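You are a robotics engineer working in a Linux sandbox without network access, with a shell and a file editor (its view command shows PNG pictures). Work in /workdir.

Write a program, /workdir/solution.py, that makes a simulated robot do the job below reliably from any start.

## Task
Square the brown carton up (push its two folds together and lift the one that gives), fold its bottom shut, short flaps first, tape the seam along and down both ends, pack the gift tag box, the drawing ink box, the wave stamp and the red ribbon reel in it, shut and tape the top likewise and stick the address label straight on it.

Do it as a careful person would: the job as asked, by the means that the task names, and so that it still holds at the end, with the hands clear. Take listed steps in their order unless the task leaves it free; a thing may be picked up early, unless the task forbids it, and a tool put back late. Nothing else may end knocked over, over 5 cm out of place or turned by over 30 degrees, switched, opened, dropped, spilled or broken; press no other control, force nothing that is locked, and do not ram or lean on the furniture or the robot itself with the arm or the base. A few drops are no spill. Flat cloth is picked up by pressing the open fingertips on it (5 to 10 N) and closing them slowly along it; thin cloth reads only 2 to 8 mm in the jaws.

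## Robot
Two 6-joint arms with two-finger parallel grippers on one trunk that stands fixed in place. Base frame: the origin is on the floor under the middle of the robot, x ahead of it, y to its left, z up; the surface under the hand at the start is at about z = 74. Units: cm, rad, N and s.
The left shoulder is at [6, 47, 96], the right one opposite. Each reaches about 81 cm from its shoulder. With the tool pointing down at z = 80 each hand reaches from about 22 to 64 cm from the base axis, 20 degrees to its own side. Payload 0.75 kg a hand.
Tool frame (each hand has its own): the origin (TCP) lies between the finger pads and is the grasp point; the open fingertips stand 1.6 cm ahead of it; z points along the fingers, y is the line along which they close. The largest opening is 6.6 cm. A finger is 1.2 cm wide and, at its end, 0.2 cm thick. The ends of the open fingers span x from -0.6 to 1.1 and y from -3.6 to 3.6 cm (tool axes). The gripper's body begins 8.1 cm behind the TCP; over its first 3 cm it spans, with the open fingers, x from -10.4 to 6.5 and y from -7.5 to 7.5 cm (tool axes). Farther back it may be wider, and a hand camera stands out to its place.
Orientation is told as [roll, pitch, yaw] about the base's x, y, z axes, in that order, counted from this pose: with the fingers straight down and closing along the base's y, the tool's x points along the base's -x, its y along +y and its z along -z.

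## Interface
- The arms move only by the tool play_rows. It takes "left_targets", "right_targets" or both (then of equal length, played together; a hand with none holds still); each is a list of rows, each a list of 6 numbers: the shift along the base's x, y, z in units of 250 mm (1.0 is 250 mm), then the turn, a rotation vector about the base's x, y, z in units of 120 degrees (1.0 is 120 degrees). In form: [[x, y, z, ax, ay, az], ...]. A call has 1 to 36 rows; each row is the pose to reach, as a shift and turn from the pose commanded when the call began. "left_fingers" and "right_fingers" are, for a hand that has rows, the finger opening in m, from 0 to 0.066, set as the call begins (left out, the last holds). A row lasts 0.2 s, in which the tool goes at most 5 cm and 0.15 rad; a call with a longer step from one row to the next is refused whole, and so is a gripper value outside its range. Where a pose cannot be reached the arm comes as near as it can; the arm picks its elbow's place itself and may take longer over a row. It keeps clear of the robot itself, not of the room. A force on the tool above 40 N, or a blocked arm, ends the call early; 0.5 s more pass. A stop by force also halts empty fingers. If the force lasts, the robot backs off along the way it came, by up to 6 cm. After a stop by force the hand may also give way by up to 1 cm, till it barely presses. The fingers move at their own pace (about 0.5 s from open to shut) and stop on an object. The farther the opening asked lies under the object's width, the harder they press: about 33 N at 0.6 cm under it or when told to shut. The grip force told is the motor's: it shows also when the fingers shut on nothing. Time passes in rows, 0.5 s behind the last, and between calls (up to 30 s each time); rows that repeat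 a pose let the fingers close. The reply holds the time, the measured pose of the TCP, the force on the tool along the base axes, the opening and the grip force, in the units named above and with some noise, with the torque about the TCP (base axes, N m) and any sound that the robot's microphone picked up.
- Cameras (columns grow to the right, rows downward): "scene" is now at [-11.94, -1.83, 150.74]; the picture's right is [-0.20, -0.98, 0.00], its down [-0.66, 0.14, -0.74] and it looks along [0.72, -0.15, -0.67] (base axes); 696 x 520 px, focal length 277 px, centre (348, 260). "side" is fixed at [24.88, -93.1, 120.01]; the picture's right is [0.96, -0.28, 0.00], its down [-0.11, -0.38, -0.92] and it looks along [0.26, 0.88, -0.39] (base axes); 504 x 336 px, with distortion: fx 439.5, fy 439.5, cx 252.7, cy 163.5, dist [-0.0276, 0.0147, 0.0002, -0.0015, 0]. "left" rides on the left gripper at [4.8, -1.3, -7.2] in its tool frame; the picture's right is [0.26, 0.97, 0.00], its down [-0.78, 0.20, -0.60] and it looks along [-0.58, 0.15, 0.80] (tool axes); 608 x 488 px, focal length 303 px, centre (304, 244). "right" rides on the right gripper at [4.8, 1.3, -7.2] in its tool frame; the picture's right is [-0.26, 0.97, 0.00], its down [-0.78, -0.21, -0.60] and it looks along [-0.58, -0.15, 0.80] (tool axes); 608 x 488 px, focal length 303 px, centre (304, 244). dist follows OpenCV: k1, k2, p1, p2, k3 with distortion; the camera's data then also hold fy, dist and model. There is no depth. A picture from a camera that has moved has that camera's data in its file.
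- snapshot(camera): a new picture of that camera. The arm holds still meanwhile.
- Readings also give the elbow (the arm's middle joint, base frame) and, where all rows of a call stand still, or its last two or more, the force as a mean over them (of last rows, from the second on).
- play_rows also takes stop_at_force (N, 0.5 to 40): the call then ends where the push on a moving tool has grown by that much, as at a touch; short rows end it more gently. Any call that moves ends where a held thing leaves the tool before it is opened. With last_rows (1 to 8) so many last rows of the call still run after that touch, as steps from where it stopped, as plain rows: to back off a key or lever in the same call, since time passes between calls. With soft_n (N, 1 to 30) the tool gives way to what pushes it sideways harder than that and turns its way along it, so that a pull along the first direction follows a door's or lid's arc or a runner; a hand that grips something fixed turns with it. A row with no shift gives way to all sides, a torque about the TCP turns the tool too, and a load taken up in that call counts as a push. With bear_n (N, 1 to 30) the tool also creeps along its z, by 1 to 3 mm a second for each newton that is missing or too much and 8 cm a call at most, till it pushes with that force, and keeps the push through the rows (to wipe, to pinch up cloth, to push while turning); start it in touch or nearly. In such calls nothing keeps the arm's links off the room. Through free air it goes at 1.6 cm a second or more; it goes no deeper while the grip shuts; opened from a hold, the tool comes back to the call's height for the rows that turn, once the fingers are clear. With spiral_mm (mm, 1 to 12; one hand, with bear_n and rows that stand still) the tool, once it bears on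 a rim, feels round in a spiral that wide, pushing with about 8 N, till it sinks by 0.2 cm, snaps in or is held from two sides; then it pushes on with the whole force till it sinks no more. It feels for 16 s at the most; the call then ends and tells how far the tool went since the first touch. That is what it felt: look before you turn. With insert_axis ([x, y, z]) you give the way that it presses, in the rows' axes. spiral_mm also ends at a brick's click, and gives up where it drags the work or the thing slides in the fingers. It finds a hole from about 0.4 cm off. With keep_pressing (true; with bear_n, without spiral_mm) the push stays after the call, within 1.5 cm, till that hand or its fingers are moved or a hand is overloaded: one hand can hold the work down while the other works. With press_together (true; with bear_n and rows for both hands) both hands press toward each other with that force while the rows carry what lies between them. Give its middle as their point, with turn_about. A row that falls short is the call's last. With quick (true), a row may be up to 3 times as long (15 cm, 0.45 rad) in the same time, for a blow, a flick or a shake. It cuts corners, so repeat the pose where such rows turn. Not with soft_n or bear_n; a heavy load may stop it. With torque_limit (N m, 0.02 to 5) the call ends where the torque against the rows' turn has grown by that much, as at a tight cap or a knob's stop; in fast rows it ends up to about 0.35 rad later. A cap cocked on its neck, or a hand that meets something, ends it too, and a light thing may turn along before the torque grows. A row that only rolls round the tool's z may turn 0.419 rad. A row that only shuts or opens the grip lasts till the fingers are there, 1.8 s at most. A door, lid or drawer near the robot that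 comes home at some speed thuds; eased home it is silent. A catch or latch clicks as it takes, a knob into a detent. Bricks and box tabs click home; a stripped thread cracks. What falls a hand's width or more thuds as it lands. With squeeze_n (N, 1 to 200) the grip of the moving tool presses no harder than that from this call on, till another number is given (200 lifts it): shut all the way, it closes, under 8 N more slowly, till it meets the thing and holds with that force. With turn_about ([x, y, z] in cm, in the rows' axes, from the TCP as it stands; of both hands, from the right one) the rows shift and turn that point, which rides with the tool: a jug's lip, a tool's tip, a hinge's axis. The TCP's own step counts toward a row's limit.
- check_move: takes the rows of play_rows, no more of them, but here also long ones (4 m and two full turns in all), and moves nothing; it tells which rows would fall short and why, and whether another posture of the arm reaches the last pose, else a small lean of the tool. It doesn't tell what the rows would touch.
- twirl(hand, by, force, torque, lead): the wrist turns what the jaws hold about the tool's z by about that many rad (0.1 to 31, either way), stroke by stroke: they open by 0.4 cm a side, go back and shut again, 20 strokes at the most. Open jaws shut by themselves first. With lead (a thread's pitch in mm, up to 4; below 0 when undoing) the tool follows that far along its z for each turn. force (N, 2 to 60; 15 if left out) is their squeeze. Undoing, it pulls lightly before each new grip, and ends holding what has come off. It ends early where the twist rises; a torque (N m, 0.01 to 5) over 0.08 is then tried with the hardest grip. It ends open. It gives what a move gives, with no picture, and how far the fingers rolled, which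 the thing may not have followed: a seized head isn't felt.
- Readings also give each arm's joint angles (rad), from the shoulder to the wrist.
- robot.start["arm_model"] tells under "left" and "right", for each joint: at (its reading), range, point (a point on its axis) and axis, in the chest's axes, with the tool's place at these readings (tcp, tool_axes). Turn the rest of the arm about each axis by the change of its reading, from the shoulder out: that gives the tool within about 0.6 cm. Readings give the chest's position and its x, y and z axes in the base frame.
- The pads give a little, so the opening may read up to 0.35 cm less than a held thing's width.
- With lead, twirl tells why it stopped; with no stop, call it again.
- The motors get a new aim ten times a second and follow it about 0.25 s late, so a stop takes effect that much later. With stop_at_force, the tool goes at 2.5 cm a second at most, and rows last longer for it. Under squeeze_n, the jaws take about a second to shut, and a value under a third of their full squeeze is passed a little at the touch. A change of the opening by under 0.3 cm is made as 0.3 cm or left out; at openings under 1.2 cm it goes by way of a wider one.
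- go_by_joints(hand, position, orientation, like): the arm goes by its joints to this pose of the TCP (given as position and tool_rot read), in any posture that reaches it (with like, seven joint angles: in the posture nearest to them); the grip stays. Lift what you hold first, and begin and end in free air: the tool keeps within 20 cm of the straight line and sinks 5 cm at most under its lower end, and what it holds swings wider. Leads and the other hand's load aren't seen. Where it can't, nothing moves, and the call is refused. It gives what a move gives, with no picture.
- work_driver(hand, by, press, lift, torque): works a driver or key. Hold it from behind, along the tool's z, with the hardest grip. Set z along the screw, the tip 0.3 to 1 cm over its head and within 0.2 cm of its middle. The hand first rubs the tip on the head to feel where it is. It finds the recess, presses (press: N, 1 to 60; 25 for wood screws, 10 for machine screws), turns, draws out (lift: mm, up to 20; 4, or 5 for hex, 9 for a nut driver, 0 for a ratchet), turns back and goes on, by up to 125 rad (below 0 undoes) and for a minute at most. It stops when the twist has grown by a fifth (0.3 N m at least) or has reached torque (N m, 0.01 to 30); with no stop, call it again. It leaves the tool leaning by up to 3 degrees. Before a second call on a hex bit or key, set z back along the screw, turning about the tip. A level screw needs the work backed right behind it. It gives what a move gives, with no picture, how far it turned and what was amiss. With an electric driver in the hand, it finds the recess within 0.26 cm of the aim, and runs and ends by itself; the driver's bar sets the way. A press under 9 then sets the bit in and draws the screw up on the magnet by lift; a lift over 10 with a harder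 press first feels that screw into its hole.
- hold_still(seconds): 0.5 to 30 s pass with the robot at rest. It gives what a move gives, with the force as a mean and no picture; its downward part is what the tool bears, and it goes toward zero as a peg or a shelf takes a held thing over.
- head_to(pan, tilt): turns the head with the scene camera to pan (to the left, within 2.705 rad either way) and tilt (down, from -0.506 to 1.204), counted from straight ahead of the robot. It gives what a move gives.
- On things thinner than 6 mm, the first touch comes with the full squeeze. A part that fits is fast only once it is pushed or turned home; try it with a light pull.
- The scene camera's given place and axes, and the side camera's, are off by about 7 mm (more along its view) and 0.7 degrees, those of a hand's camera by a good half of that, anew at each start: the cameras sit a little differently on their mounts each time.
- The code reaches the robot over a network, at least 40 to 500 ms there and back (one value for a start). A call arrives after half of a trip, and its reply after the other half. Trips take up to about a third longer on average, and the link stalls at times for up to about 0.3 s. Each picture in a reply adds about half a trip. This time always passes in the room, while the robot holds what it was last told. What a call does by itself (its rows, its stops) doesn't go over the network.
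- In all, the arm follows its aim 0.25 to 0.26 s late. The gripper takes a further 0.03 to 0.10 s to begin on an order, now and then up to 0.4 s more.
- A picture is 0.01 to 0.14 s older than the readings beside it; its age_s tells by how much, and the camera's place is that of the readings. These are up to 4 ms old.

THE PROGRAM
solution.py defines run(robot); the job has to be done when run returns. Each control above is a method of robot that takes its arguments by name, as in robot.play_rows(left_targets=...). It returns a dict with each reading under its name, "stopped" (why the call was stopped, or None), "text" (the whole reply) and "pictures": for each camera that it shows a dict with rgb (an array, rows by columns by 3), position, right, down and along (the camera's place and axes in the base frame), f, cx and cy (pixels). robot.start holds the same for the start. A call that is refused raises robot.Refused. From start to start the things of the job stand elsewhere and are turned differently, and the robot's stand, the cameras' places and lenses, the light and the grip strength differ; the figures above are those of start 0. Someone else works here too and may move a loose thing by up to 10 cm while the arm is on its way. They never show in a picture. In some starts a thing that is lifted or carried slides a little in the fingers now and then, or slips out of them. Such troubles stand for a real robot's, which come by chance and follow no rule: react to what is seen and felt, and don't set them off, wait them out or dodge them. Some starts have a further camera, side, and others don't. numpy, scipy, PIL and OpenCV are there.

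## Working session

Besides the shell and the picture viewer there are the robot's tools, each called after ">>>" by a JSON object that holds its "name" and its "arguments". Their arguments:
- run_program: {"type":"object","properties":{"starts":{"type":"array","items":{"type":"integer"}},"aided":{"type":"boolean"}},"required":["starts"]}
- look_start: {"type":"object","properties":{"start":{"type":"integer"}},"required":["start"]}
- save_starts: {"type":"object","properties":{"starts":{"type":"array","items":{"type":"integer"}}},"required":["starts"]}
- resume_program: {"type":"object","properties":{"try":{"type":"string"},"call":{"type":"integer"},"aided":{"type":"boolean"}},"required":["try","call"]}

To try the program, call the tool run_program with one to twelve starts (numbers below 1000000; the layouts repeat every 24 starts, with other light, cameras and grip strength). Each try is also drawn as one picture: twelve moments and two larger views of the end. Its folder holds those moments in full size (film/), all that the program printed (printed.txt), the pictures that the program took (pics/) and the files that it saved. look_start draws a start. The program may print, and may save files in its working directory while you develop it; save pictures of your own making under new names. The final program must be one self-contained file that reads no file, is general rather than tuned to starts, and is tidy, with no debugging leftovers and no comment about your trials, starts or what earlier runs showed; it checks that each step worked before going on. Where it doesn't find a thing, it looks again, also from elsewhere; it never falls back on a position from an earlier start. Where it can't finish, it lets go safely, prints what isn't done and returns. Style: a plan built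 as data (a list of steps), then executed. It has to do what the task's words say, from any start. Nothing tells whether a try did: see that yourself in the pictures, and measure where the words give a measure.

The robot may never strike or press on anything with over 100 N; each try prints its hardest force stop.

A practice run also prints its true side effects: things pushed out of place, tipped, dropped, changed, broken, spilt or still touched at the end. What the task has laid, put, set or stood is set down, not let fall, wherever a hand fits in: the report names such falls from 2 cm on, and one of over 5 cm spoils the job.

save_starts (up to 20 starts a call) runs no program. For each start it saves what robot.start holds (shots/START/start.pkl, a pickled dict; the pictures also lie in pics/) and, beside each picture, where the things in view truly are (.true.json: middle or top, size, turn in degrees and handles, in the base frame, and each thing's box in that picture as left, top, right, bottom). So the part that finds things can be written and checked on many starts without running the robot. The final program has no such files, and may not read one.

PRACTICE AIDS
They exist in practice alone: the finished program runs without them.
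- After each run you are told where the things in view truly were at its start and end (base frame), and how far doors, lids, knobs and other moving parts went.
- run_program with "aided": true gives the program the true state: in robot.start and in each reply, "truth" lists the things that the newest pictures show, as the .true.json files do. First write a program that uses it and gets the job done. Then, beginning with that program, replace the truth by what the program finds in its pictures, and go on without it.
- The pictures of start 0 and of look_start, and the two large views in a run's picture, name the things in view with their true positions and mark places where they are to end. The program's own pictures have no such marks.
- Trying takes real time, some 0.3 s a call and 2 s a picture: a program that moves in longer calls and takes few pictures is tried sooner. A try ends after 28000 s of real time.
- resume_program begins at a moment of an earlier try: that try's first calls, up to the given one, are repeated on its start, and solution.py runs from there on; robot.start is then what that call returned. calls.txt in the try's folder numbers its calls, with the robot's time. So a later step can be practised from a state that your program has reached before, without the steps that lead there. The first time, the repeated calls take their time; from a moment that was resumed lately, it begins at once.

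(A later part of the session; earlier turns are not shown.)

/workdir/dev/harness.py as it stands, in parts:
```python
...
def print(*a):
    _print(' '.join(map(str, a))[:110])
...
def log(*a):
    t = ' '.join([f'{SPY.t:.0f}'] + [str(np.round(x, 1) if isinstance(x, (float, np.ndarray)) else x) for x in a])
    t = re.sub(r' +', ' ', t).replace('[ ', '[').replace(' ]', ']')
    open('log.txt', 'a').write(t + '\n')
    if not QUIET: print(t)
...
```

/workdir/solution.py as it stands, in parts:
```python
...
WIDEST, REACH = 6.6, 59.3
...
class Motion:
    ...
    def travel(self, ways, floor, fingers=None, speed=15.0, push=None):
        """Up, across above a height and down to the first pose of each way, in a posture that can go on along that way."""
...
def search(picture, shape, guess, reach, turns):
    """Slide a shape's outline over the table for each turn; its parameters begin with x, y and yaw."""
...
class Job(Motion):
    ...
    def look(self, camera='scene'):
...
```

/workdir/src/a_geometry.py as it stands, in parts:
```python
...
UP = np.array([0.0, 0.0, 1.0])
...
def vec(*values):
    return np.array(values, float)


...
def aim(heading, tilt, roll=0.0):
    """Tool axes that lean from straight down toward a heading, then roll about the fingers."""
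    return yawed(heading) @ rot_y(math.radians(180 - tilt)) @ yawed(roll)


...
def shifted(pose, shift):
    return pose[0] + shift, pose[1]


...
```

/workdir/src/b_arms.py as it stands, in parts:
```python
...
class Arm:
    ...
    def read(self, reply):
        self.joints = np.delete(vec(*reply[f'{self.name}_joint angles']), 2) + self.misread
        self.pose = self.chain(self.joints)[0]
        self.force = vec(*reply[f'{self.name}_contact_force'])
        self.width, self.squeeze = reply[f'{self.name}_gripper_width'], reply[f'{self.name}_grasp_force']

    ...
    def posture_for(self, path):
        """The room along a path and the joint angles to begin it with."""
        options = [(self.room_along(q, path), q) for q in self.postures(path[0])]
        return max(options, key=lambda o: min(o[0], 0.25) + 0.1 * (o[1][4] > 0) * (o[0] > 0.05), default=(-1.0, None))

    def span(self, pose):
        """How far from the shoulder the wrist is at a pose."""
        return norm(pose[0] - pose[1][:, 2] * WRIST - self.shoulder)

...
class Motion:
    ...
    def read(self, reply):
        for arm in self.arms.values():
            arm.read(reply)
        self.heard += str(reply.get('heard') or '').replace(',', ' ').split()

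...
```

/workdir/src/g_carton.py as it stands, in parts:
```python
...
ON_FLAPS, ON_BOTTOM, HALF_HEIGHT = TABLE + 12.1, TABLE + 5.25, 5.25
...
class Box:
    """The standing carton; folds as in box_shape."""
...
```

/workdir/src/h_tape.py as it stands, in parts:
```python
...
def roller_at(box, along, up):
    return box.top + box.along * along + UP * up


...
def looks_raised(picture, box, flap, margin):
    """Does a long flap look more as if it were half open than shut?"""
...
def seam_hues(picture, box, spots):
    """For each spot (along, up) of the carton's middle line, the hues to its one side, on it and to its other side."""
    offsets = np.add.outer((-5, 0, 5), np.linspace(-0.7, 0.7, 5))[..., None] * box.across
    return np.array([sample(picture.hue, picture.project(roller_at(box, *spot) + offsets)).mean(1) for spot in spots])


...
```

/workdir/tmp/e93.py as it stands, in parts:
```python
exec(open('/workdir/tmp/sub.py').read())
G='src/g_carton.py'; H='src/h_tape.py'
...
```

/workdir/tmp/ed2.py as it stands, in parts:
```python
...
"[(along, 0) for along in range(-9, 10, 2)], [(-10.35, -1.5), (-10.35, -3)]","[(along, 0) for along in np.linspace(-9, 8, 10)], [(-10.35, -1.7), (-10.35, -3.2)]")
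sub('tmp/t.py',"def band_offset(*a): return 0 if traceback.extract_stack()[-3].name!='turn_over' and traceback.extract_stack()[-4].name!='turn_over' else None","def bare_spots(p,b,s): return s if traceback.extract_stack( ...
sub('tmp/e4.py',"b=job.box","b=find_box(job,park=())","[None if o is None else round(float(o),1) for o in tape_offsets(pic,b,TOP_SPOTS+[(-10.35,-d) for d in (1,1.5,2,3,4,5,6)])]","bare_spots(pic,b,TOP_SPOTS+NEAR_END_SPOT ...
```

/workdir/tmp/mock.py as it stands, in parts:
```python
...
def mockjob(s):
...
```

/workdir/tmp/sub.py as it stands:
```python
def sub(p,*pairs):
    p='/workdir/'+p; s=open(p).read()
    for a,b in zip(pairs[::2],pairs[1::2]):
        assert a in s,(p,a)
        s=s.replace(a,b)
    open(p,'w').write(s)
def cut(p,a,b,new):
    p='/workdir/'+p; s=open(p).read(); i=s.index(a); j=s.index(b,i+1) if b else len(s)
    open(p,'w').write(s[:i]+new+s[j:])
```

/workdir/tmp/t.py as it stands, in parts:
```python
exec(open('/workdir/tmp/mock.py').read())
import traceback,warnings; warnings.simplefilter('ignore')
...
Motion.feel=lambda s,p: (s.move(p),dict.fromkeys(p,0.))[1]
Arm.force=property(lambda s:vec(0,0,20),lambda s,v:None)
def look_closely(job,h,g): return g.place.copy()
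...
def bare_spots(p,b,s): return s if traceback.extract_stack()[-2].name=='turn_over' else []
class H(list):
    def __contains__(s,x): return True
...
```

```bash
cd /workdir; python3 - <<'EOF'
exec(open('/workdir/tmp/sub.py').read())
sub('tmp/t.py',"class H(list):","def seam_hues(p,b,s): return np.array([[[0,0],[1,1],[0,0]]]*len(s))\ndef looks_raised(*a): return False\nclass H(list):")
sub('tmp/t.py',"Arm.force=property","Arm.squeeze=property(lambda s:20,lambda s,v:None)\nArm.force=property")
EOF
time python3 tmp/t.py
cat > tmp/t20.py <<'EOF'
exec(open('/workdir/tmp/mock.py').read())
job,m=mockjob(0); a=job.right
for z in (ON_FLAPS,ON_BOTTOM):
  for x,y,h in ((44,-9,-29),(46,-7.5,-26),(47,-6,-20),(47,-6,-38),(41,-12,-38),(41,-6,-20),(47,-12,-29),(44,-5,-29),(44,-13,-20)):
    box=Box(vec(x,y,z),h); o=[]
    for along, across, turn, tilt in ((16, -8, 140, 25), (15, -10, 130, 28), (14, -12, 120, 32)):
        p=(roller_at(box, along, 5) + box.across * across, aim(box.heading + turn, tilt))
        o.append((round(a.posture_for([shifted(p,UP*3),p])[0],2),round(a.span(p))))
    print(z,x,y,h,o)
EOF
python3 tmp/t20.py
```

```text
0 [63.5  6.5  1.  81.5]
ok 917.3999999999995 4 486
21 [69.1 14.1  4.  81.5]
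ok 918.3999999999997 4 486
16 [ 53.5  11.9 -14.   81.5]
    FEEDER turn the carton over 0.9 ('left', [46.0, -3.0, 85.0])
    FEEDER slide the carton away from the label feeder 0.9 ('left', [48.0, 1.0, 84.0])
ok 944.4999999999995 4 503
22 [ 61.2  11.7 -26.   81.5]
ok 918.7999999999995 4 486
2 [58.8  2.6  7.  81.5]
     lay the label on the top 0.12 ('left', 6, [41.0, -12.0, 95.0], 53.1)
ok 920.0999999999995 2 483
16 [ 53.5  11.9 -14.   81.5]
    FEEDER turn the carton over 0.9 ('left', [46.0, -3.0, 85.0])
    FEEDER slide the carton away from the label feeder 0.9 ('left', [48.0, 1.0, 84.0])
ok 919.3999999999995 4 486
86.1 44 -9 -29 [(0.21, 57), (0.52, 53), (0.78, 49)]
86.1 46 -7.5 -26 [(-1.0, 60), (0.22, 56), (0.55, 52)]
86.1 47 -6 -20 [(-1.0, 64), (-1.0, 60), (0.21, 57)]
86.1 47 -6 -38 [(0.24, 56), (0.56, 52), (0.82, 48)]
86.1 41 -12 -38 [(0.75, 49), (0.91, 46), (np.float64(0.97), 42)]
86.1 41 -6 -20 [(-0.05, 59), (0.36, 55), (0.64, 51)]
86.1 47 -12 -29 [(-0.05, 59), (0.35, 55), (0.64, 51)]
86.1 44 -5 -29 [(0.07, 58), (0.44, 54), (0.72, 50)]
86.1 44 -13 -20 [(-0.19, 59), (0.27, 56), (0.56, 52)]
79.25 44 -9 -29 [(0.41, 55), (0.63, 51), (0.75, 47)]
79.25 46 -7.5 -26 [(0.05, 58), (0.42, 55), (0.63, 51)]
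79.25 47 -6 -20 [(-1.0, 62), (-0.02, 59), (0.4, 55)]
79.25 47 -6 -38 [(0.44, 54), (0.65, 50), (0.77, 46)]
79.25 41 -12 -38 [(0.77, 47), (0.87, 43), (np.float64(0.8), 39)]
79.25 41 -6 -20 [(0.23, 57), (0.53, 53), (0.68, 49)]
79.25 47 -12 -29 [(0.23, 57), (0.53, 53), (0.68, 49)]
79.25 44 -5 -29 [(0.31, 56), (0.59, 52), (0.72, 48)]
79.25 44 -13 -20 [(0.15, 57), (0.46, 54), (0.63, 51)]
real	0m14.052s
user	0m14.094s
sys	0m0.076s
```

```bash
cd /workdir; cat > dev/strip.py <<'EOF'
import re,sys
out=[]
for line in open('/workdir/solution.py').read().split('\n'):
    if re.match(r'\s*(log|arms|tc|tg)\(', line): continue
    out.append(line)
s='\n'.join(out)
assert not re.search(r'(?<![\w.])(log|tc|tg|ti|arms)\(|SPY', s), re.findall(r'.*(?<![\w.])(?:log|tc|tg|ti|arms)\(.*', s)
open('/workdir/solution.py','w').write(s)
EOF
cat > b.sh <<'EOF'
#!/bin/bash
# b.sh            final build;   b.sh 'python config'   dev build
cd /workdir
cat src/*.py > solution.py
if [ $# -gt 0 ]; then cat dev/harness.py >> solution.py; for a in "$@"; do if [ -f "$a" ]; then cat "$a" >> solution.py; else echo "$a" >> solution.py; fi; done; else python3 dev/strip.py; fi
python3 -c "exec(compile(open('/workdir/solution.py').read(),'solution.py','exec'))" && wc -l solution.py
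EOF
./b.sh; python3 -m pyflakes solution.py 2>&1 | head
cat > dev/far.py <<'EOF'
_fer = far_end_redness
def far_end_redness(job):
    _fer(job); box = job.box
    for along, across, turn, tilt in ((15, -10, 130, 28), (14, -12, 120, 32)):
        try: job.travel({'right': [(roller_at(box, along, 5) + box.across * across, aim(box.heading + turn, tilt))]}, job.floor, {'right': WIDEST}); job.look('right')
        except Trouble as e: log('lookout', e)
    return 1
EOF
./b.sh dev/far.py; cp -r src dev/old/src_093
```

```text
2547 solution.py
python3.13: No module named pyflakes
2721 solution.py
```

>>> {"name": "run_program", "arguments": {"starts": [4,18,21,14,6,22,23,17,96,97,99,101], "aided": true}}

```text
start 4: the program ran to its end; ended at 1215 s after 866 calls; force stops 0; side effects: none; picture: runs/093_start4/film.png
truly, at the start (base frame, cm): gift tag box middle [40.0, 2.3, 75.5], turned 150.0 degrees; brown carton inside top [51.1, -16.5, 81.3], turned -88.0 degrees; drawing ink box middle [37.2, 14.1, 76.7], turned 36.0 degrees; wave stamp middle [53.4, 4.0, 75.3], turned 48.0 degrees; red ribbon reel middle [50.7, 15.7, 75.2], turned -139.0 degrees; address label middle [64.0, 9.8, 81.5], turned -87.0 degrees; brown carton left bottom flap middle [47.2, -13.6, 74.8], turned to 0.0 degrees (shut 90.0, open 0.0); brown carton front bottom flap middle [47.0, -16.7, 74.2], turned to 0.0 degrees (shut 90.0, open 0.0); brown carton back bottom flap middle [47.5, -30.6, 75.1], turned to 0.0 degrees (shut 90.0, open 0.0); brown carton left wall middle [55.5, -13.3, 74.8], turned to 2.0 degrees (shut 90.0, open 0.0); brown carton right bottom flap middle [48.0, -33.6, 74.4], turned to -0.0 degrees (shut 90.0, open 0.0); brown carton back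 wall middle [56.1, -30.3, 75.1], turned to 178.0 degrees (shut 90.0, open 0.0); brown carton left top flap middle [63.7, -13.0, 74.8], turned to 0.0 degrees (shut 90.0, open 0.0); brown carton front top flap middle [64.2, -16.0, 74.2], turned to 0.0 degrees (shut 90.0, open 0.0); label feeder middle [66.6, 9.9, 77.7], turned -87.0 degrees; brown carton back top flap middle [64.7, -30.0, 75.1], turned to 0.0 degrees (shut 90.0, open 0.0)
truly, at the end (base frame, cm): brown carton middle [36.1, -16.7, 86.1], turned -38.0 degrees; gift tag box middle [36.1, -78.1, 75.5], turned -46.0 degrees; brown carton inside top [40.5, -11.1, 90.6], turned -38.0 degrees; drawing ink box middle [36.1, -90.0, 76.7], turned -89.0 degrees; wave stamp middle [48.0, -77.2, 75.3], turned 144.0 degrees; red ribbon reel middle [47.8, -89.0, 75.2], turned 162.0 degrees; address label middle [64.0, 9.8, 81.5], turned -87.0 degrees; brown carton left wall middle [32.7, -5.0, 86.1], turned to 87.4 degrees (shut 90.0, open 0.0); blue tape gun middle [55.5, -47.4, 76.9], turned 20.0 degrees; brown carton left bottom flap middle [35.4, -7.3, 90.8], turned to 90.0 degrees (shut 90.0, open 0.0); brown carton back bottom flap middle [43.2, -8.6, 91.2], turned to 90.3 degrees (shut 90.0, open 0.0); brown carton back wall middle [45.4, -5.7, 86.1], turned to 92.6 degrees (shut 90.0, open 0.0); brown carton left top flap middle [32.7, -5.0, 77.9], turned to 0.0 degrees (shut 90.0, open 0.0); brown carton front bottom flap middle [38.3, -13.9, 91.2], turned to 90.3 degrees (shut 90.0, open 0.0); brown carton right bottom flap middle [46.1, -15.2, 90.8], turned to 90.1 degrees (shut 90.0, open 0.0); brown carton back top flap middle [45.4, -5.7, 77.5], turned to -0.7 degrees (shut 90.0, open 0.0)
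truly, parts that move: brown carton left bottom flap turns from 90 (shut) to 0 (open) degrees: 0 at the start, 0 to 155.9 on the way, 90 at the end; brown carton front bottom flap turns from 90 (shut) to 0 (open) degrees: 0 at the start, 0 to 90.5 on the way, 90.3 at the end; brown carton back bottom flap turns from 90 (shut) to 0 (open) degrees: 0 at the start, -1.4 to 90.4 on the way, 90.3 at the end; brown carton left wall turns from 90 (shut) to 0 (open) degrees: 2 at the start, 2 to 135 on the way, 87.4 at the end; brown carton right bottom flap turns from 90 (shut) to 0 (open) degrees: -0 at the start, -0 to 157.5 on the way, 90.1 at the end; brown carton back wall turns from 90 (shut) to 0 (open) degrees: 178 at the start, 45 to 178 on the way, 92.6 at the end; brown carton left top flap turns from 90 (shut) to 0 (open) degrees: 0 at the start, 0 to 0 on the way, 0 at the end; brown carton front top flap turns from 90 (shut) to 0 (open) degrees: 0 at the start, 0 to 15.9 on the way, 8.2 at the end
Trouble in "tape the bottom": the tape does not stick
Trouble in "tape the bottom": the tape gun is not to be seen in the hand
Trouble in "check the bottom tape": the tape does not stick
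Trouble in "check the bottom tape": the tape does not stick
Trouble in "check the bottom tape": the tape gun is not to be seen in the hand
Trouble in "check the bottom tape": the tape gun is not to be seen in the hand
Not done: check the bottom tape; turn the carton over; spread its long flaps; pack the gift tag box; pack the 
pictures 209 last step: check the bottom tape 866

start 18: the program ran to its end; ended at 1766 s after 1250 calls; force stops 0; side effects: none; picture: runs/093_start18/film.png
truly, at the start (base frame, cm): brown carton middle [48.0, -14.0, 74.2], turned -90.0 degrees; gift tag box middle [38.8, 1.8, 75.5], turned 51.0 degrees; brown carton inside top [43.5, -14.0, 81.3], turned -90.0 degrees; drawing ink box middle [34.3, 15.7, 76.7], turned 127.0 degrees; wave stamp middle [48.0, 4.0, 75.3], turned -95.0 degrees; red ribbon reel middle [45.3, 16.0, 75.2], turned 54.0 degrees; address label middle [60.5, 9.0, 81.5], turned -90.0 degrees; brown carton left bottom flap middle [39.8, -11.0, 74.8], turned to 0.0 degrees (shut 90.0, open 0.0); brown carton front bottom flap middle [39.4, -14.0, 74.2], turned to 0.0 degrees (shut 90.0, open 0.0); label feeder middle [63.1, 9.0, 77.7], turned -90.0 degrees; brown carton back bottom flap middle [39.4, -28.0, 75.1], turned to 0.0 degrees (shut 90.0, open 0.0); brown carton left wall middle [48.0, -11.0, 74.8], turned to 2.0 degrees (shut 90.0, open 0.0); brown carton right bottom flap middle [39.8, -31.0, 74.4], turned to -0.0 degrees (shut 90.0, open 0.0); brown carton back wall middle [48.0, -28.0, 75.1], turned to 178.0 degrees (shut 90.0, open 0.0); brown carton right wall middle [48.0, -31.0, 74.4], turned to 2.0 degrees (shut 90.0, open 0.0); brown carton left top flap middle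 [56.2, -11.0, 74.8], turned to 0.0 degrees (shut 90.0, open 0.0)
truly, at the end (base frame, cm): brown carton middle [46.3, -9.9, 79.2], turned -30.0 degrees; gift tag box middle [36.5, -13.3, 76.2], turned -118.0 degrees; brown carton inside top [42.7, -16.1, 74.8], turned -30.0 degrees; drawing ink box middle [44.7, -12.6, 77.1], turned 150.0 degrees; wave stamp middle [46.9, -21.2, 76.1], turned 57.0 degrees; red ribbon reel middle [41.3, -18.5, 75.5], turned -126.0 degrees; address label middle [44.6, -14.3, 84.5], turned -120.0 degrees; blue tape gun middle [51.6, -49.6, 76.9], turned 11.0 degrees; brown carton back wall middle [39.6, -22.7, 79.2], turned to 92.3 degrees (shut 90.0, open 0.0); brown carton back top flap middle [41.4, -19.6, 84.3], turned to 89.9 degrees (shut 90.0, open 0.0); brown carton right top flap middle [48.6, -19.7, 83.9], turned to 90.1 degrees (shut 90.0, open 0.0); brown carton right wall middle [51.8, -21.4, 79.2], turned to 87.7 degrees (shut 90.0, open 0.0); brown carton left top flap middle [37.3, -12.9, 83.9], turned to 90.0 degrees (shut 90.0, open 0.0); brown carton back bottom flap middle [41.4, -19.6, 74.2], turned to 90.0 degrees (shut 90.0, open 0.0); brown carton front top flap middle [44.5, -13.0, 84.3], turned to 90.3 degrees (shut 90.0, open 0.0)
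truly, parts that move: brown carton left bottom flap turns from 90 (shut) to 0 (open) degrees: 0 at the start, 0 to 152 on the way, 89.7 at the end; brown carton front bottom flap turns from 90 (shut) to 0 (open) degrees: 0 at the start, 0 to 90.5 on the way, 90 at the end; brown carton back bottom flap turns from 90 (shut) to 0 (open) degrees: 0 at the start, -1.4 to 90.4 on the way, 90 at the end; brown carton left wall turns from 90 (shut) to 0 (open) degrees: 2 at the start, 2 to 135 on the way, 87.7 at the end; brown carton right bottom flap turns from 90 (shut) to 0 (open) degrees: -0 at the start, -0 to 156.3 on the way, 89.7 at the end; brown carton back wall turns from 90 (shut) to 0 (open) degrees: 178 at the start, 45 to 178 on the way, 92.3 at the end; brown carton right wall turns from 90 (shut) to 0 (open) degrees: 2 at the start, 2 to 135 on the way, 87.7 at the end; brown carton left top flap turns from 90 (shut) to 0 (open) degrees: 0 at the start, 0 to 149.8 on the way, 90 at the end
All steps are done.
pictures 279 last step: check the label with the hands clear 1250

start 21: the program ran to its end; ended at 607 s after 442 calls; force stops 0; side effects: none; picture: runs/093_start21/film.png
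truly, at the start (base frame, cm): brown carton middle [49.3, -13.0, 74.2], turned -101.0 degrees; gift tag box middle [43.5, 6.8, 75.5], turned -126.0 degrees; brown carton inside top [44.9, -12.2, 81.3], turned -101.0 degrees; drawing ink box middle [39.6, 22.3, 76.7], turned 111.0 degrees; wave stamp middle [56.7, 4.8, 75.3], turned 0.0 degrees; red ribbon reel middle [57.0, 13.8, 75.2], turned -105.0 degrees; address label middle [69.1, 14.1, 81.5], turned -86.0 degrees; brown carton back bottom flap middle [38.1, -25.1, 75.1], turned to 0.0 degrees (shut 90.0, open 0.0); brown carton front bottom flap middle [40.8, -11.4, 74.2], turned to 0.0 degrees (shut 90.0, open 0.0); brown carton left bottom flap middle [41.8, -8.5, 74.8], turned to 0.0 degrees (shut 90.0, open 0.0); brown carton back wall middle [46.6, -26.8, 75.1], turned to 178.0 degrees (shut 90.0, open 0.0); brown carton left wall middle [49.8, -10.1, 74.8], turned to 2.0 degrees (shut 90.0, open 0.0); brown carton back top flap middle [55.1, -28.4, 75.1], turned to 0.0 degrees (shut 90.0, open 0.0); brown carton front top flap middle [57.7, -14.7, 74.2], turned to 0.0 degrees (shut 90.0, open 0.0); brown carton left top flap middle [57.9, -11.7, 74.8], turned to 0.0 degrees (shut 90.0, open 0.0); label feeder middle [71.7, 14.3, 77.7], turned -86.0 degrees
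truly, at the end (base frame, cm): brown carton middle [40.2, -17.6, 86.1], turned -29.0 degrees; gift tag box middle [42.0, -89.6, 75.5], turned 130.0 degrees; drawing ink box middle [42.0, -77.4, 76.7], turned 50.0 degrees; wave stamp middle [53.5, -76.5, 75.3], turned 147.0 degrees; red ribbon reel middle [53.3, -88.2, 75.2], turned 133.0 degrees; address label middle [69.1, 14.1, 81.5], turned -86.0 degrees; blue tape gun middle [55.5, -61.0, 76.9], turned 0.0 degrees; brown carton back bottom flap middle [46.9, -5.0, 94.8], turned to 1.3 degrees (shut 90.0, open 0.0); brown carton left wall middle [34.7, -6.3, 86.1], turned to 90.6 degrees (shut 90.0, open 0.0); brown carton left bottom flap middle [37.8, -8.0, 91.0], turned to 86.4 degrees (shut 90.0, open 0.0); brown carton front bottom flap middle [41.6, -15.1, 93.4], turned to 52.0 degrees (shut 90.0, open 0.0); brown carton back wall middle [47.0, -4.9, 86.1], turned to 89.4 degrees (shut 90.0, open 0.0); brown carton left top flap middle [34.7, -6.3, 77.9], turned to 0.0 degrees (shut 90.0, open 0.0); brown carton right bottom flap middle [49.4, -14.5, 90.9], turned to 88.8 degrees (shut 90.0, open 0.0); brown carton front top flap middle [40.5, -17.1, 77.5], turned to 7.7 degrees (shut 90.0, open 0.0); brown carton right wall middle [52.5, -16.1, 86.1], turned to 90.6 degrees (shut 90.0, open 0.0)
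truly, parts that move: brown carton back bottom flap turns from 90 (shut) to 0 (open) degrees: 0 at the start, -1.4 to 8.7 on the way, 1.3 at the end; brown carton front bottom flap turns from 90 (shut) to 0 (open) degrees: 0 at the start, -0.9 to 90.4 on the way, 52 at the end; brown carton left bottom flap turns from 90 (shut) to 0 (open) degrees: 0 at the start, 0 to 146.1 on the way, 86.4 at the end; brown carton back wall turns from 90 (shut) to 0 (open) degrees: 178 at the start, 45 to 178 on the way, 89.4 at the end; brown carton left wall turns from 90 (shut) to 0 (open) degrees: 2 at the start, 2 to 135 on the way, 90.6 at the end; brown carton back top flap turns from 90 (shut) to 0 (open) degrees: 0 at the start, -1.8 to 2.3 on the way, -0.3 at the end; brown carton front top flap turns from 90 (shut) to 0 (open) degrees: 0 at the start, 0 to 19.1 on the way, 7.7 at the end; brown carton left top flap turns from 90 (shut) to 0 (open) degrees: 0 at the start, 0 to 0 on the way, 0 at the end
Trouble in "fold the far long bottom flap": the carton is not to be seen
Trouble in "fold the far long bottom flap": the carton is not to be seen
Trouble in "fold the far long bottom flap": the carton is not to be seen
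Trouble in "fold the far long bottom flap": the carton is not to be seen
Not done: fold the far long bottom flap; tape the bottom; lay the tape gun aside; check the bottom tape; turn 
pictures 63 last step: fold the far long bottom flap 442

start 14: the program ran to its end; ended at 1886 s after 1044 calls; force stops 0; side effects: none; picture: runs/093_start14/film.png
truly, at the start (base frame, cm): gift tag box middle [42.3, -2.1, 75.5], turned 14.0 degrees; brown carton inside top [47.7, -20.8, 81.3], turned -113.0 degrees; drawing ink box middle [43.5, 6.9, 76.7], turned -70.0 degrees; wave stamp middle [52.9, -3.4, 75.3], turned -51.0 degrees; red ribbon reel middle [55.6, 9.9, 75.2], turned -4.0 degrees; address label middle [65.1, 8.4, 81.5], turned -102.0 degrees; brown carton back bottom flap middle [38.5, -32.1, 75.1], turned to 0.0 degrees (shut 90.0, open 0.0); brown carton back wall middle [46.5, -35.4, 75.1], turned to 178.0 degrees (shut 90.0, open 0.0); brown carton right bottom flap middle [37.7, -35.0, 74.4], turned to -0.0 degrees (shut 90.0, open 0.0); brown carton right wall middle [45.3, -38.2, 74.4], turned to 2.0 degrees (shut 90.0, open 0.0); brown carton front bottom flap middle [43.8, -19.2, 74.2], turned to 0.0 degrees (shut 90.0, open 0.0); brown carton back top flap middle [54.4, -38.7, 75.1], turned to 0.0 degrees (shut 90.0, open 0.0); brown carton left bottom flap middle [45.4, -16.6, 74.8], turned to 0.0 degrees (shut 90.0, open 0.0); brown carton right top flap middle [52.9, -41.4, 74.4], turned to -0.0 degrees (shut 90.0, open 0.0); brown carton left wall middle [53.0, -19.7, 74.8], turned to 2.0 degrees (shut 90.0, open 0.0); brown carton front top flap middle [59.8, -25.8, 74.2], turned to 0.0 degrees (shut 90.0, open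 0.0)
truly, at the end (base frame, cm): brown carton middle [46.9, -9.8, 79.2], turned -29.0 degrees; gift tag box middle [36.9, -13.8, 76.2], turned -117.0 degrees; brown carton inside top [43.4, -16.1, 74.8], turned -29.0 degrees; drawing ink box middle [45.7, -12.6, 77.1], turned -30.0 degrees; wave stamp middle [47.4, -20.8, 76.1], turned 59.0 degrees; red ribbon reel middle [42.1, -18.4, 75.5], turned 126.0 degrees; address label middle [44.7, -14.2, 84.6], turned -117.0 degrees; blue tape gun middle [54.3, -58.0, 76.9], turned 13.0 degrees; brown carton back wall middle [40.4, -22.7, 79.2], turned to 92.1 degrees (shut 90.0, open 0.0); brown carton back top flap middle [42.1, -19.5, 84.3], turned to 89.8 degrees (shut 90.0, open 0.0); brown carton right top flap middle [49.4, -19.5, 83.8], turned to 91.1 degrees (shut 90.0, open 0.0); brown carton right wall middle [52.6, -21.1, 79.2], turned to 87.9 degrees (shut 90.0, open 0.0); brown carton left top flap middle [37.9, -13.0, 83.9], turned to 90.0 degrees (shut 90.0, open 0.0); brown carton back bottom flap middle [42.1, -19.5, 74.2], turned to 90.0 degrees (shut 90.0, open 0.0); brown carton front top flap middle [45.2, -12.9, 84.3], turned to 90.3 degrees (shut 90.0, open 0.0)
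truly, parts that move: brown carton back bottom flap turns from 90 (shut) to 0 (open) degrees: 0 at the start, -1.4 to 90.4 on the way, 90 at the end; brown carton back wall turns from 90 (shut) to 0 (open) degrees: 178 at the start, 45 to 178 on the way, 92.1 at the end; brown carton right bottom flap turns from 90 (shut) to 0 (open) degrees: -0 at the start, -0 to 156 on the way, 89.7 at the end; brown carton right wall turns from 90 (shut) to 0 (open) degrees: 2 at the start, 2 to 135 on the way, 87.9 at the end; brown carton front bottom flap turns from 90 (shut) to 0 (open) degrees: 0 at the start, -1 to 90.4 on the way, 90 at the end; brown carton back top flap turns from 90 (shut) to 0 (open) degrees: 0 at the start, -59.9 to 90.4 on the way, 89.8 at the end; brown carton left bottom flap turns from 90 (shut) to 0 (open) degrees: 0 at the start, 0 to 155.2 on the way, 89.7 at the end; brown carton right top flap turns from 90 (shut) to 0 (open) degrees: -0 at the start, -0 to 156.6 on the way, 91.1 at the end
All steps are done.
pictures 207 last step: check the label with the hands clear 1044

start 6: the program ran to its end; ended at 1529 s after 1100 calls; force stops 0; side effects: none; picture: runs/093_start6/film.png
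truly, at the start (base frame, cm): gift tag box middle [40.8, 2.2, 75.5], turned -110.0 degrees; brown carton inside top [42.3, -15.5, 81.3], turned -95.0 degrees; drawing ink box middle [40.2, 15.6, 76.7], turned -73.0 degrees; wave stamp middle [52.3, 5.2, 75.3], turned 59.0 degrees; red ribbon reel middle [48.2, 15.3, 75.2], turned -74.0 degrees; address label middle [64.0, 10.6, 81.5], turned -106.0 degrees; brown carton left bottom flap middle [38.8, -12.2, 74.8], turned to 0.0 degrees (shut 90.0, open 0.0); brown carton front bottom flap middle [38.2, -15.1, 74.2], turned to 0.0 degrees (shut 90.0, open 0.0); brown carton back bottom flap middle [36.9, -29.1, 75.1], turned to 0.0 degrees (shut 90.0, open 0.0); brown carton left wall middle [47.0, -12.9, 74.8], turned to 2.0 degrees (shut 90.0, open 0.0); brown carton right bottom flap middle [37.0, -32.1, 74.4], turned to -0.0 degrees (shut 90.0, open 0.0); brown carton back wall middle [45.5, -29.9, 75.1], turned to 178.0 degrees (shut 90.0, open 0.0); brown carton right wall middle [45.2, -32.9, 74.4], turned to 2.0 degrees (shut 90.0, open 0.0); brown carton left top flap middle [55.2, -13.7, 74.8], turned to 0.0 degrees (shut 90.0, open 0.0); brown carton front top flap middle [55.4, -16.7, 74.2], turned to 0.0 degrees (shut 90.0, open 0.0); brown carton back top flap middle [54.1, -30.6, 75.1], turned to 0.0 degrees (shut 90.0, open 0.0)
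truly, at the end (base frame, cm): brown carton middle [46.8, -9.9, 79.2], turned -30.0 degrees; gift tag box middle [37.3, -13.0, 76.2], turned 58.0 degrees; brown carton inside top [43.2, -16.1, 74.8], turned -30.0 degrees; drawing ink box middle [45.3, -12.3, 77.1], turned -30.0 degrees; wave stamp middle [47.0, -21.1, 76.1], turned -121.0 degrees; red ribbon reel middle [41.7, -18.3, 75.5], turned 32.0 degrees; address label middle [44.7, -14.1, 84.5], turned -119.0 degrees; blue tape gun middle [54.9, -50.3, 76.9], turned 31.0 degrees; brown carton back wall middle [39.9, -22.5, 79.2], turned to 90.9 degrees (shut 90.0, open 0.0); brown carton back top flap middle [41.6, -19.4, 84.3], turned to 89.9 degrees (shut 90.0, open 0.0); brown carton right top flap middle [49.0, -19.5, 83.9], turned to 90.1 degrees (shut 90.0, open 0.0); brown carton right wall middle [52.2, -21.2, 79.2], turned to 89.1 degrees (shut 90.0, open 0.0); brown carton left top flap middle [37.6, -12.9, 83.9], turned to 90.0 degrees (shut 90.0, open 0.0); brown carton back bottom flap middle [41.6, -19.4, 74.2], turned to 90.0 degrees (shut 90.0, open 0.0); brown carton front top flap middle [45.0, -13.0, 84.3], turned to 90.3 degrees (shut 90.0, open 0.0)
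truly, parts that move: brown carton left bottom flap turns from 90 (shut) to 0 (open) degrees: 0 at the start, 0 to 153 on the way, 89.7 at the end; brown carton front bottom flap turns from 90 (shut) to 0 (open) degrees: 0 at the start, 0 to 90.4 on the way, 90 at the end; brown carton back bottom flap turns from 90 (shut) to 0 (open) degrees: 0 at the start, -1.4 to 90.4 on the way, 90 at the end; brown carton left wall turns from 90 (shut) to 0 (open) degrees: 2 at the start, 2 to 135 on the way, 89.1 at the end; brown carton right bottom flap turns from 90 (shut) to 0 (open) degrees: -0 at the start, -0 to 149.9 on the way, 89.7 at the end; brown carton back wall turns from 90 (shut) to 0 (open) degrees: 178 at the start, 45 to 178 on the way, 90.9 at the end; brown carton right wall turns from 90 (shut) to 0 (open) degrees: 2 at the start, 2 to 135 on the way, 89.1 at the end; brown carton left top flap turns from 90 (shut) to 0 (open) degrees: 0 at the start, 0 to 149.9 on the way, 90 at the end
Trouble in "fold the far long bottom flap": the carton is not to be seen
All steps are done.
pictures 209 last step: check the label with the hands clear 1100

start 22: the program ran to its end; ended at 1363 s after 1010 calls; force stops 0; side effects: none; picture: runs/093_start22/film.png
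truly, at the start (base frame, cm): brown carton middle [45.8, -15.4, 74.2], turned -58.0 degrees; gift tag box middle [44.1, 6.7, 75.5], turned -88.0 degrees; brown carton inside top [42.0, -17.7, 81.3], turned -58.0 degrees; drawing ink box middle [34.7, 8.4, 76.7], turned -77.0 degrees; wave stamp middle [65.3, -12.0, 75.3], turned 44.0 degrees; red ribbon reel middle [39.2, 16.8, 75.2], turned 168.0 degrees; address label middle [61.2, 11.7, 81.5], turned -116.0 degrees; brown carton left bottom flap middle [37.2, -17.1, 74.8], turned to 0.0 degrees (shut 90.0, open 0.0); brown carton front bottom flap middle [38.5, -19.9, 74.2], turned to 0.0 degrees (shut 90.0, open 0.0); brown carton back bottom flap middle [45.8, -31.8, 75.1], turned to 0.0 degrees (shut 90.0, open 0.0); brown carton left wall middle [44.2, -12.8, 74.8], turned to 2.0 degrees (shut 90.0, open 0.0); brown carton back wall middle [53.1, -27.3, 75.1], turned to 178.0 degrees (shut 90.0, open 0.0); brown carton right bottom flap middle [47.7, -34.2, 74.4], turned to -0.0 degrees (shut 90.0, open 0.0); brown carton right wall middle [54.7, -29.9, 74.4], turned to 2.0 degrees (shut 90.0, open 0.0); brown carton left top flap middle [51.3, -8.5, 74.8], turned to 0.0 degrees (shut 90.0, open 0.0); brown carton front top flap middle [53.2, -10.9, 74.2], turned to 0.0 degrees (shut 90.0, open 0.0)
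truly, at the end (base frame, cm): brown carton middle [45.8, -9.7, 79.2], turned -28.0 degrees; gift tag box middle [35.4, -13.5, 76.2], turned 62.0 degrees; brown carton inside top [42.5, -16.0, 74.8], turned -28.0 degrees; drawing ink box middle [44.3, -12.4, 77.1], turned -117.0 degrees; wave stamp middle [46.2, -21.2, 76.1], turned -120.0 degrees; red ribbon reel middle [40.5, -18.6, 75.5], turned -39.0 degrees; address label middle [44.2, -14.0, 84.5], turned -118.0 degrees; blue tape gun middle [53.2, -53.5, 76.9], turned 4.0 degrees; brown carton back top flap middle [40.7, -19.2, 84.3], turned to 90.0 degrees (shut 90.0, open 0.0); brown carton back wall middle [39.1, -22.3, 79.2], turned to 89.8 degrees (shut 90.0, open 0.0); brown carton right top flap middle [48.3, -19.1, 83.9], turned to 90.0 degrees (shut 90.0, open 0.0); brown carton right wall middle [51.5, -20.8, 79.2], turned to 90.2 degrees (shut 90.0, open 0.0); brown carton left top flap middle [36.6, -12.9, 83.9], turned to 90.0 degrees (shut 90.0, open 0.0); brown carton back bottom flap middle [40.7, -19.2, 74.2], turned to 90.0 degrees (shut 90.0, open 0.0); brown carton front top flap middle [44.2, -12.8, 84.3], turned to 90.3 degrees (shut 90.0, open 0.0)
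truly, parts that move: brown carton left bottom flap turns from 90 (shut) to 0 (open) degrees: 0 at the start, 0 to 150.5 on the way, 89.7 at the end; brown carton front bottom flap turns from 90 (shut) to 0 (open) degrees: 0 at the start, -1.4 to 90.5 on the way, 90 at the end; brown carton back bottom flap turns from 90 (shut) to 0 (open) degrees: 0 at the start, -1.4 to 90.4 on the way, 90 at the end; brown carton left wall turns from 90 (shut) to 0 (open) degrees: 2 at the start, 2 to 135 on the way, 90.2 at the end; brown carton back wall turns from 90 (shut) to 0 (open) degrees: 178 at the start, 45 to 178 on the way, 89.8 at the end; brown carton right bottom flap turns from 90 (shut) to 0 (open) degrees: -0 at the start, -0 to 153.5 on the way, 89.7 at the end; brown carton right wall turns from 90 (shut) to 0 (open) degrees: 2 at the start, 2 to 135 on the way, 90.2 at the end; brown carton left top flap turns from 90 (shut) to 0 (open) degrees: 0 at the start, 0 to 149.8 on the way, 90 at the end
Trouble in "tape the top": the tape gun is not to be seen in the hand
All steps are done.
pictures 201 last step: check the label with the hands clear 1010

start 23: the program ran to its end; ended at 1447 s after 1053 calls; force stops 0; side effects: none; picture: runs/093_start23/film.png
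truly, at the start (base frame, cm): gift tag box middle [40.8, 2.7, 75.5], turned 89.0 degrees; brown carton inside top [48.5, -14.0, 81.3], turned -90.0 degrees; drawing ink box middle [50.7, 15.3, 76.7], turned 165.0 degrees; wave stamp middle [55.1, 1.5, 75.3], turned -175.0 degrees; red ribbon reel middle [53.6, 8.3, 75.2], turned 169.0 degrees; address label middle [65.5, 9.0, 81.5], turned -90.0 degrees; brown carton left bottom flap middle [44.8, -11.0, 74.8], turned to 0.0 degrees (shut 90.0, open 0.0); brown carton front bottom flap middle [44.4, -14.0, 74.2], turned to 0.0 degrees (shut 90.0, open 0.0); brown carton back bottom flap middle [44.4, -28.0, 75.1], turned to 0.0 degrees (shut 90.0, open 0.0); brown carton right bottom flap middle [44.8, -31.0, 74.4], turned to -0.0 degrees (shut 90.0, open 0.0); brown carton left wall middle [53.0, -11.0, 74.8], turned to 2.0 degrees (shut 90.0, open 0.0); brown carton back wall middle [53.0, -28.0, 75.1], turned to 178.0 degrees (shut 90.0, open 0.0); brown carton right wall middle [53.0, -31.0, 74.4], turned to 2.0 degrees (shut 90.0, open 0.0); brown carton left top flap middle [61.2, -11.0, 74.8], turned to 0.0 degrees (shut 90.0, open 0.0); brown carton front top flap middle [61.6, -14.0, 74.2], turned to 0.0 degrees (shut 90.0, open 0.0); brown carton back top flap middle [61.6, -28.0, 75.1], turned to 0.0 degrees (shut 90.0, open 0.0)
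truly, at the end (base frame, cm): brown carton middle [46.8, -10.2, 79.2], turned -28.0 degrees; gift tag box middle [38.0, -15.2, 76.2], turned -112.0 degrees; brown carton inside top [43.5, -16.5, 74.8], turned -28.0 degrees; drawing ink box middle [45.2, -13.6, 77.1], turned 152.0 degrees; wave stamp middle [46.5, -21.2, 76.1], turned 65.0 degrees; red ribbon reel middle [42.0, -19.2, 75.5], turned -35.0 degrees; address label middle [44.9, -14.7, 84.5], turned -118.0 degrees; blue tape gun middle [56.6, -49.3, 76.9], turned 9.0 degrees; brown carton back top flap middle [42.2, -19.9, 84.3], turned to 90.0 degrees (shut 90.0, open 0.0); brown carton back wall middle [40.5, -23.1, 79.2], turned to 92.0 degrees (shut 90.0, open 0.0); brown carton right top flap middle [49.5, -19.8, 83.9], turned to 90.0 degrees (shut 90.0, open 0.0); brown carton right wall middle [52.7, -21.4, 79.2], turned to 88.0 degrees (shut 90.0, open 0.0); brown carton left top flap middle [37.9, -13.5, 83.9], turned to 90.0 degrees (shut 90.0, open 0.0); brown carton back bottom flap middle [42.2, -19.9, 74.2], turned to 90.0 degrees (shut 90.0, open 0.0); brown carton front top flap middle [45.1, -13.3, 84.3], turned to 90.3 degrees (shut 90.0, open 0.0)
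truly, parts that move: brown carton left bottom flap turns from 90 (shut) to 0 (open) degrees: 0 at the start, 0 to 152.5 on the way, 89.7 at the end; brown carton front bottom flap turns from 90 (shut) to 0 (open) degrees: 0 at the start, 0 to 90.4 on the way, 90 at the end; brown carton back bottom flap turns from 90 (shut) to 0 (open) degrees: 0 at the start, -1.4 to 90.4 on the way, 90 at the end; brown carton right bottom flap turns from 90 (shut) to 0 (open) degrees: -0 at the start, -0 to 153.6 on the way, 89.7 at the end; brown carton left wall turns from 90 (shut) to 0 (open) degrees: 2 at the start, 2 to 135 on the way, 88 at the end; brown carton back wall turns from 90 (shut) to 0 (open) degrees: 178 at the start, 45 to 178 on the way, 92 at the end; brown carton right wall turns from 90 (shut) to 0 (open) degrees: 2 at the start, 2 to 135 on the way, 88 at the end; brown carton left top flap turns from 90 (shut) to 0 (open) degrees: 0 at the start, 0 to 150 on the way, 90 at the end
All steps are done.
pictures 203 last step: check the label with the hands clear 1053

start 17: the program ran to its end; ended at 721 s after 460 calls; force stops 0; side effects: none; picture: runs/093_start17/film.png
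truly, at the start (base frame, cm): gift tag box middle [40.4, 1.4, 75.5], turned -178.0 degrees; brown carton inside top [47.2, -12.2, 81.3], turned -87.0 degrees; drawing ink box middle [38.9, 9.8, 76.7], turned -134.0 degrees; wave stamp middle [52.9, 5.8, 75.3], turned -27.0 degrees; red ribbon reel middle [52.4, 24.0, 75.2], turned 52.0 degrees; address label middle [65.5, 14.0, 81.5], turned -90.0 degrees; brown carton back bottom flap middle [43.9, -26.4, 75.1], turned to 0.0 degrees (shut 90.0, open 0.0); brown carton front bottom flap middle [43.1, -12.4, 74.2], turned to 0.0 degrees (shut 90.0, open 0.0); brown carton right bottom flap middle [44.4, -29.4, 74.4], turned to -0.0 degrees (shut 90.0, open 0.0); brown carton left bottom flap middle [43.3, -9.4, 74.8], turned to 0.0 degrees (shut 90.0, open 0.0); brown carton back wall middle [52.5, -25.9, 75.1], turned to 178.0 degrees (shut 90.0, open 0.0); brown carton right wall middle [52.7, -28.9, 74.4], turned to 2.0 degrees (shut 90.0, open 0.0); brown carton left wall middle [51.5, -8.9, 74.8], turned to 2.0 degrees (shut 90.0, open 0.0); brown carton back top flap middle [61.1, -25.4, 75.1], turned to 0.0 degrees (shut 90.0, open 0.0); brown carton front top flap middle [60.3, -11.4, 74.2], turned to 0.0 degrees (shut 90.0, open 0.0); brown carton left top flap middle [59.7, -8.4, 74.8], turned to 0.0 degrees (shut 90.0, open 0.0)
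truly, at the end (base frame, cm): brown carton middle [38.0, -19.4, 86.1], turned -30.0 degrees; gift tag box middle [53.9, -89.2, 75.5], turned 139.0 degrees; brown carton inside top [41.6, -13.2, 90.6], turned -30.0 degrees; drawing ink box middle [41.7, -89.8, 76.7], turned 94.0 degrees; wave stamp middle [53.0, -77.1, 75.3], turned 147.0 degrees; red ribbon reel middle [41.5, -77.9, 75.2], turned -63.0 degrees; address label middle [65.5, 14.0, 81.5], turned -90.0 degrees; brown carton front bottom flap middle [39.4, -17.0, 93.4], turned to 51.2 degrees (shut 90.0, open 0.0); blue tape gun middle [55.7, -61.7, 76.9], turned -1.0 degrees; brown carton back bottom flap middle [45.7, -7.4, 94.8], turned to 1.4 degrees (shut 90.0, open 0.0); brown carton left wall middle [33.0, -8.2, 86.1], turned to 87.2 degrees (shut 90.0, open 0.0); brown carton left bottom flap middle [36.0, -10.2, 90.9], turned to 89.0 degrees (shut 90.0, open 0.0); brown carton right bottom flap middle [47.7, -16.5, 90.9], turned to 88.2 degrees (shut 90.0, open 0.0); brown carton back wall middle [45.7, -7.3, 86.1], turned to 92.8 degrees (shut 90.0, open 0.0); brown carton right wall middle [50.7, -18.4, 86.1], turned to 87.2 degrees (shut 90.0, open 0.0); brown carton front top flap middle [38.2, -19.0, 77.5], turned to 7.7 degrees (shut 90.0, open 0.0)
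truly, parts that move: brown carton back bottom flap turns from 90 (shut) to 0 (open) degrees: 0 at the start, -1.4 to 7.3 on the way, 1.4 at the end; brown carton front bottom flap turns from 90 (shut) to 0 (open) degrees: 0 at the start, 0 to 90.4 on the way, 51.2 at the end; brown carton right bottom flap turns from 90 (shut) to 0 (open) degrees: -0 at the start, -0 to 152.6 on the way, 88.2 at the end; brown carton left bottom flap turns from 90 (shut) to 0 (open) degrees: 0 at the start, 0 to 152.1 on the way, 89 at the end; brown carton back wall turns from 90 (shut) to 0 (open) degrees: 178 at the start, 45 to 178 on the way, 92.8 at the end; brown carton right wall turns from 90 (shut) to 0 (open) degrees: 2 at the start, 2 to 135 on the way, 87.2 at the end; brown carton left wall turns from 90 (shut) to 0 (open) degrees: 2 at the start, 2 to 135 on the way, 87.2 at the end; brown carton back top flap turns from 90 (shut) to 0 (open) degrees: 0 at the start, -2.6 to 2 on the way, -0.4 at the end
Trouble in "fold the far long bottom flap": the carton is not to be seen
Trouble in "fold the far long bottom flap": the carton is not to be seen
Trouble in "fold the far long bottom flap": the carton is not to be seen
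Trouble in "fold the far long bottom flap": the carton is not to be seen
Not done: fold the far long bottom flap; tape the bottom; lay the tape gun aside; check the bottom tape; turn 
pictures 70 last step: fold the far long bottom flap 460

start 96: the program ran to its end; ended at 1660 s after 1025 calls; force stops 0; side effects: none; picture: runs/093_start96/film.png
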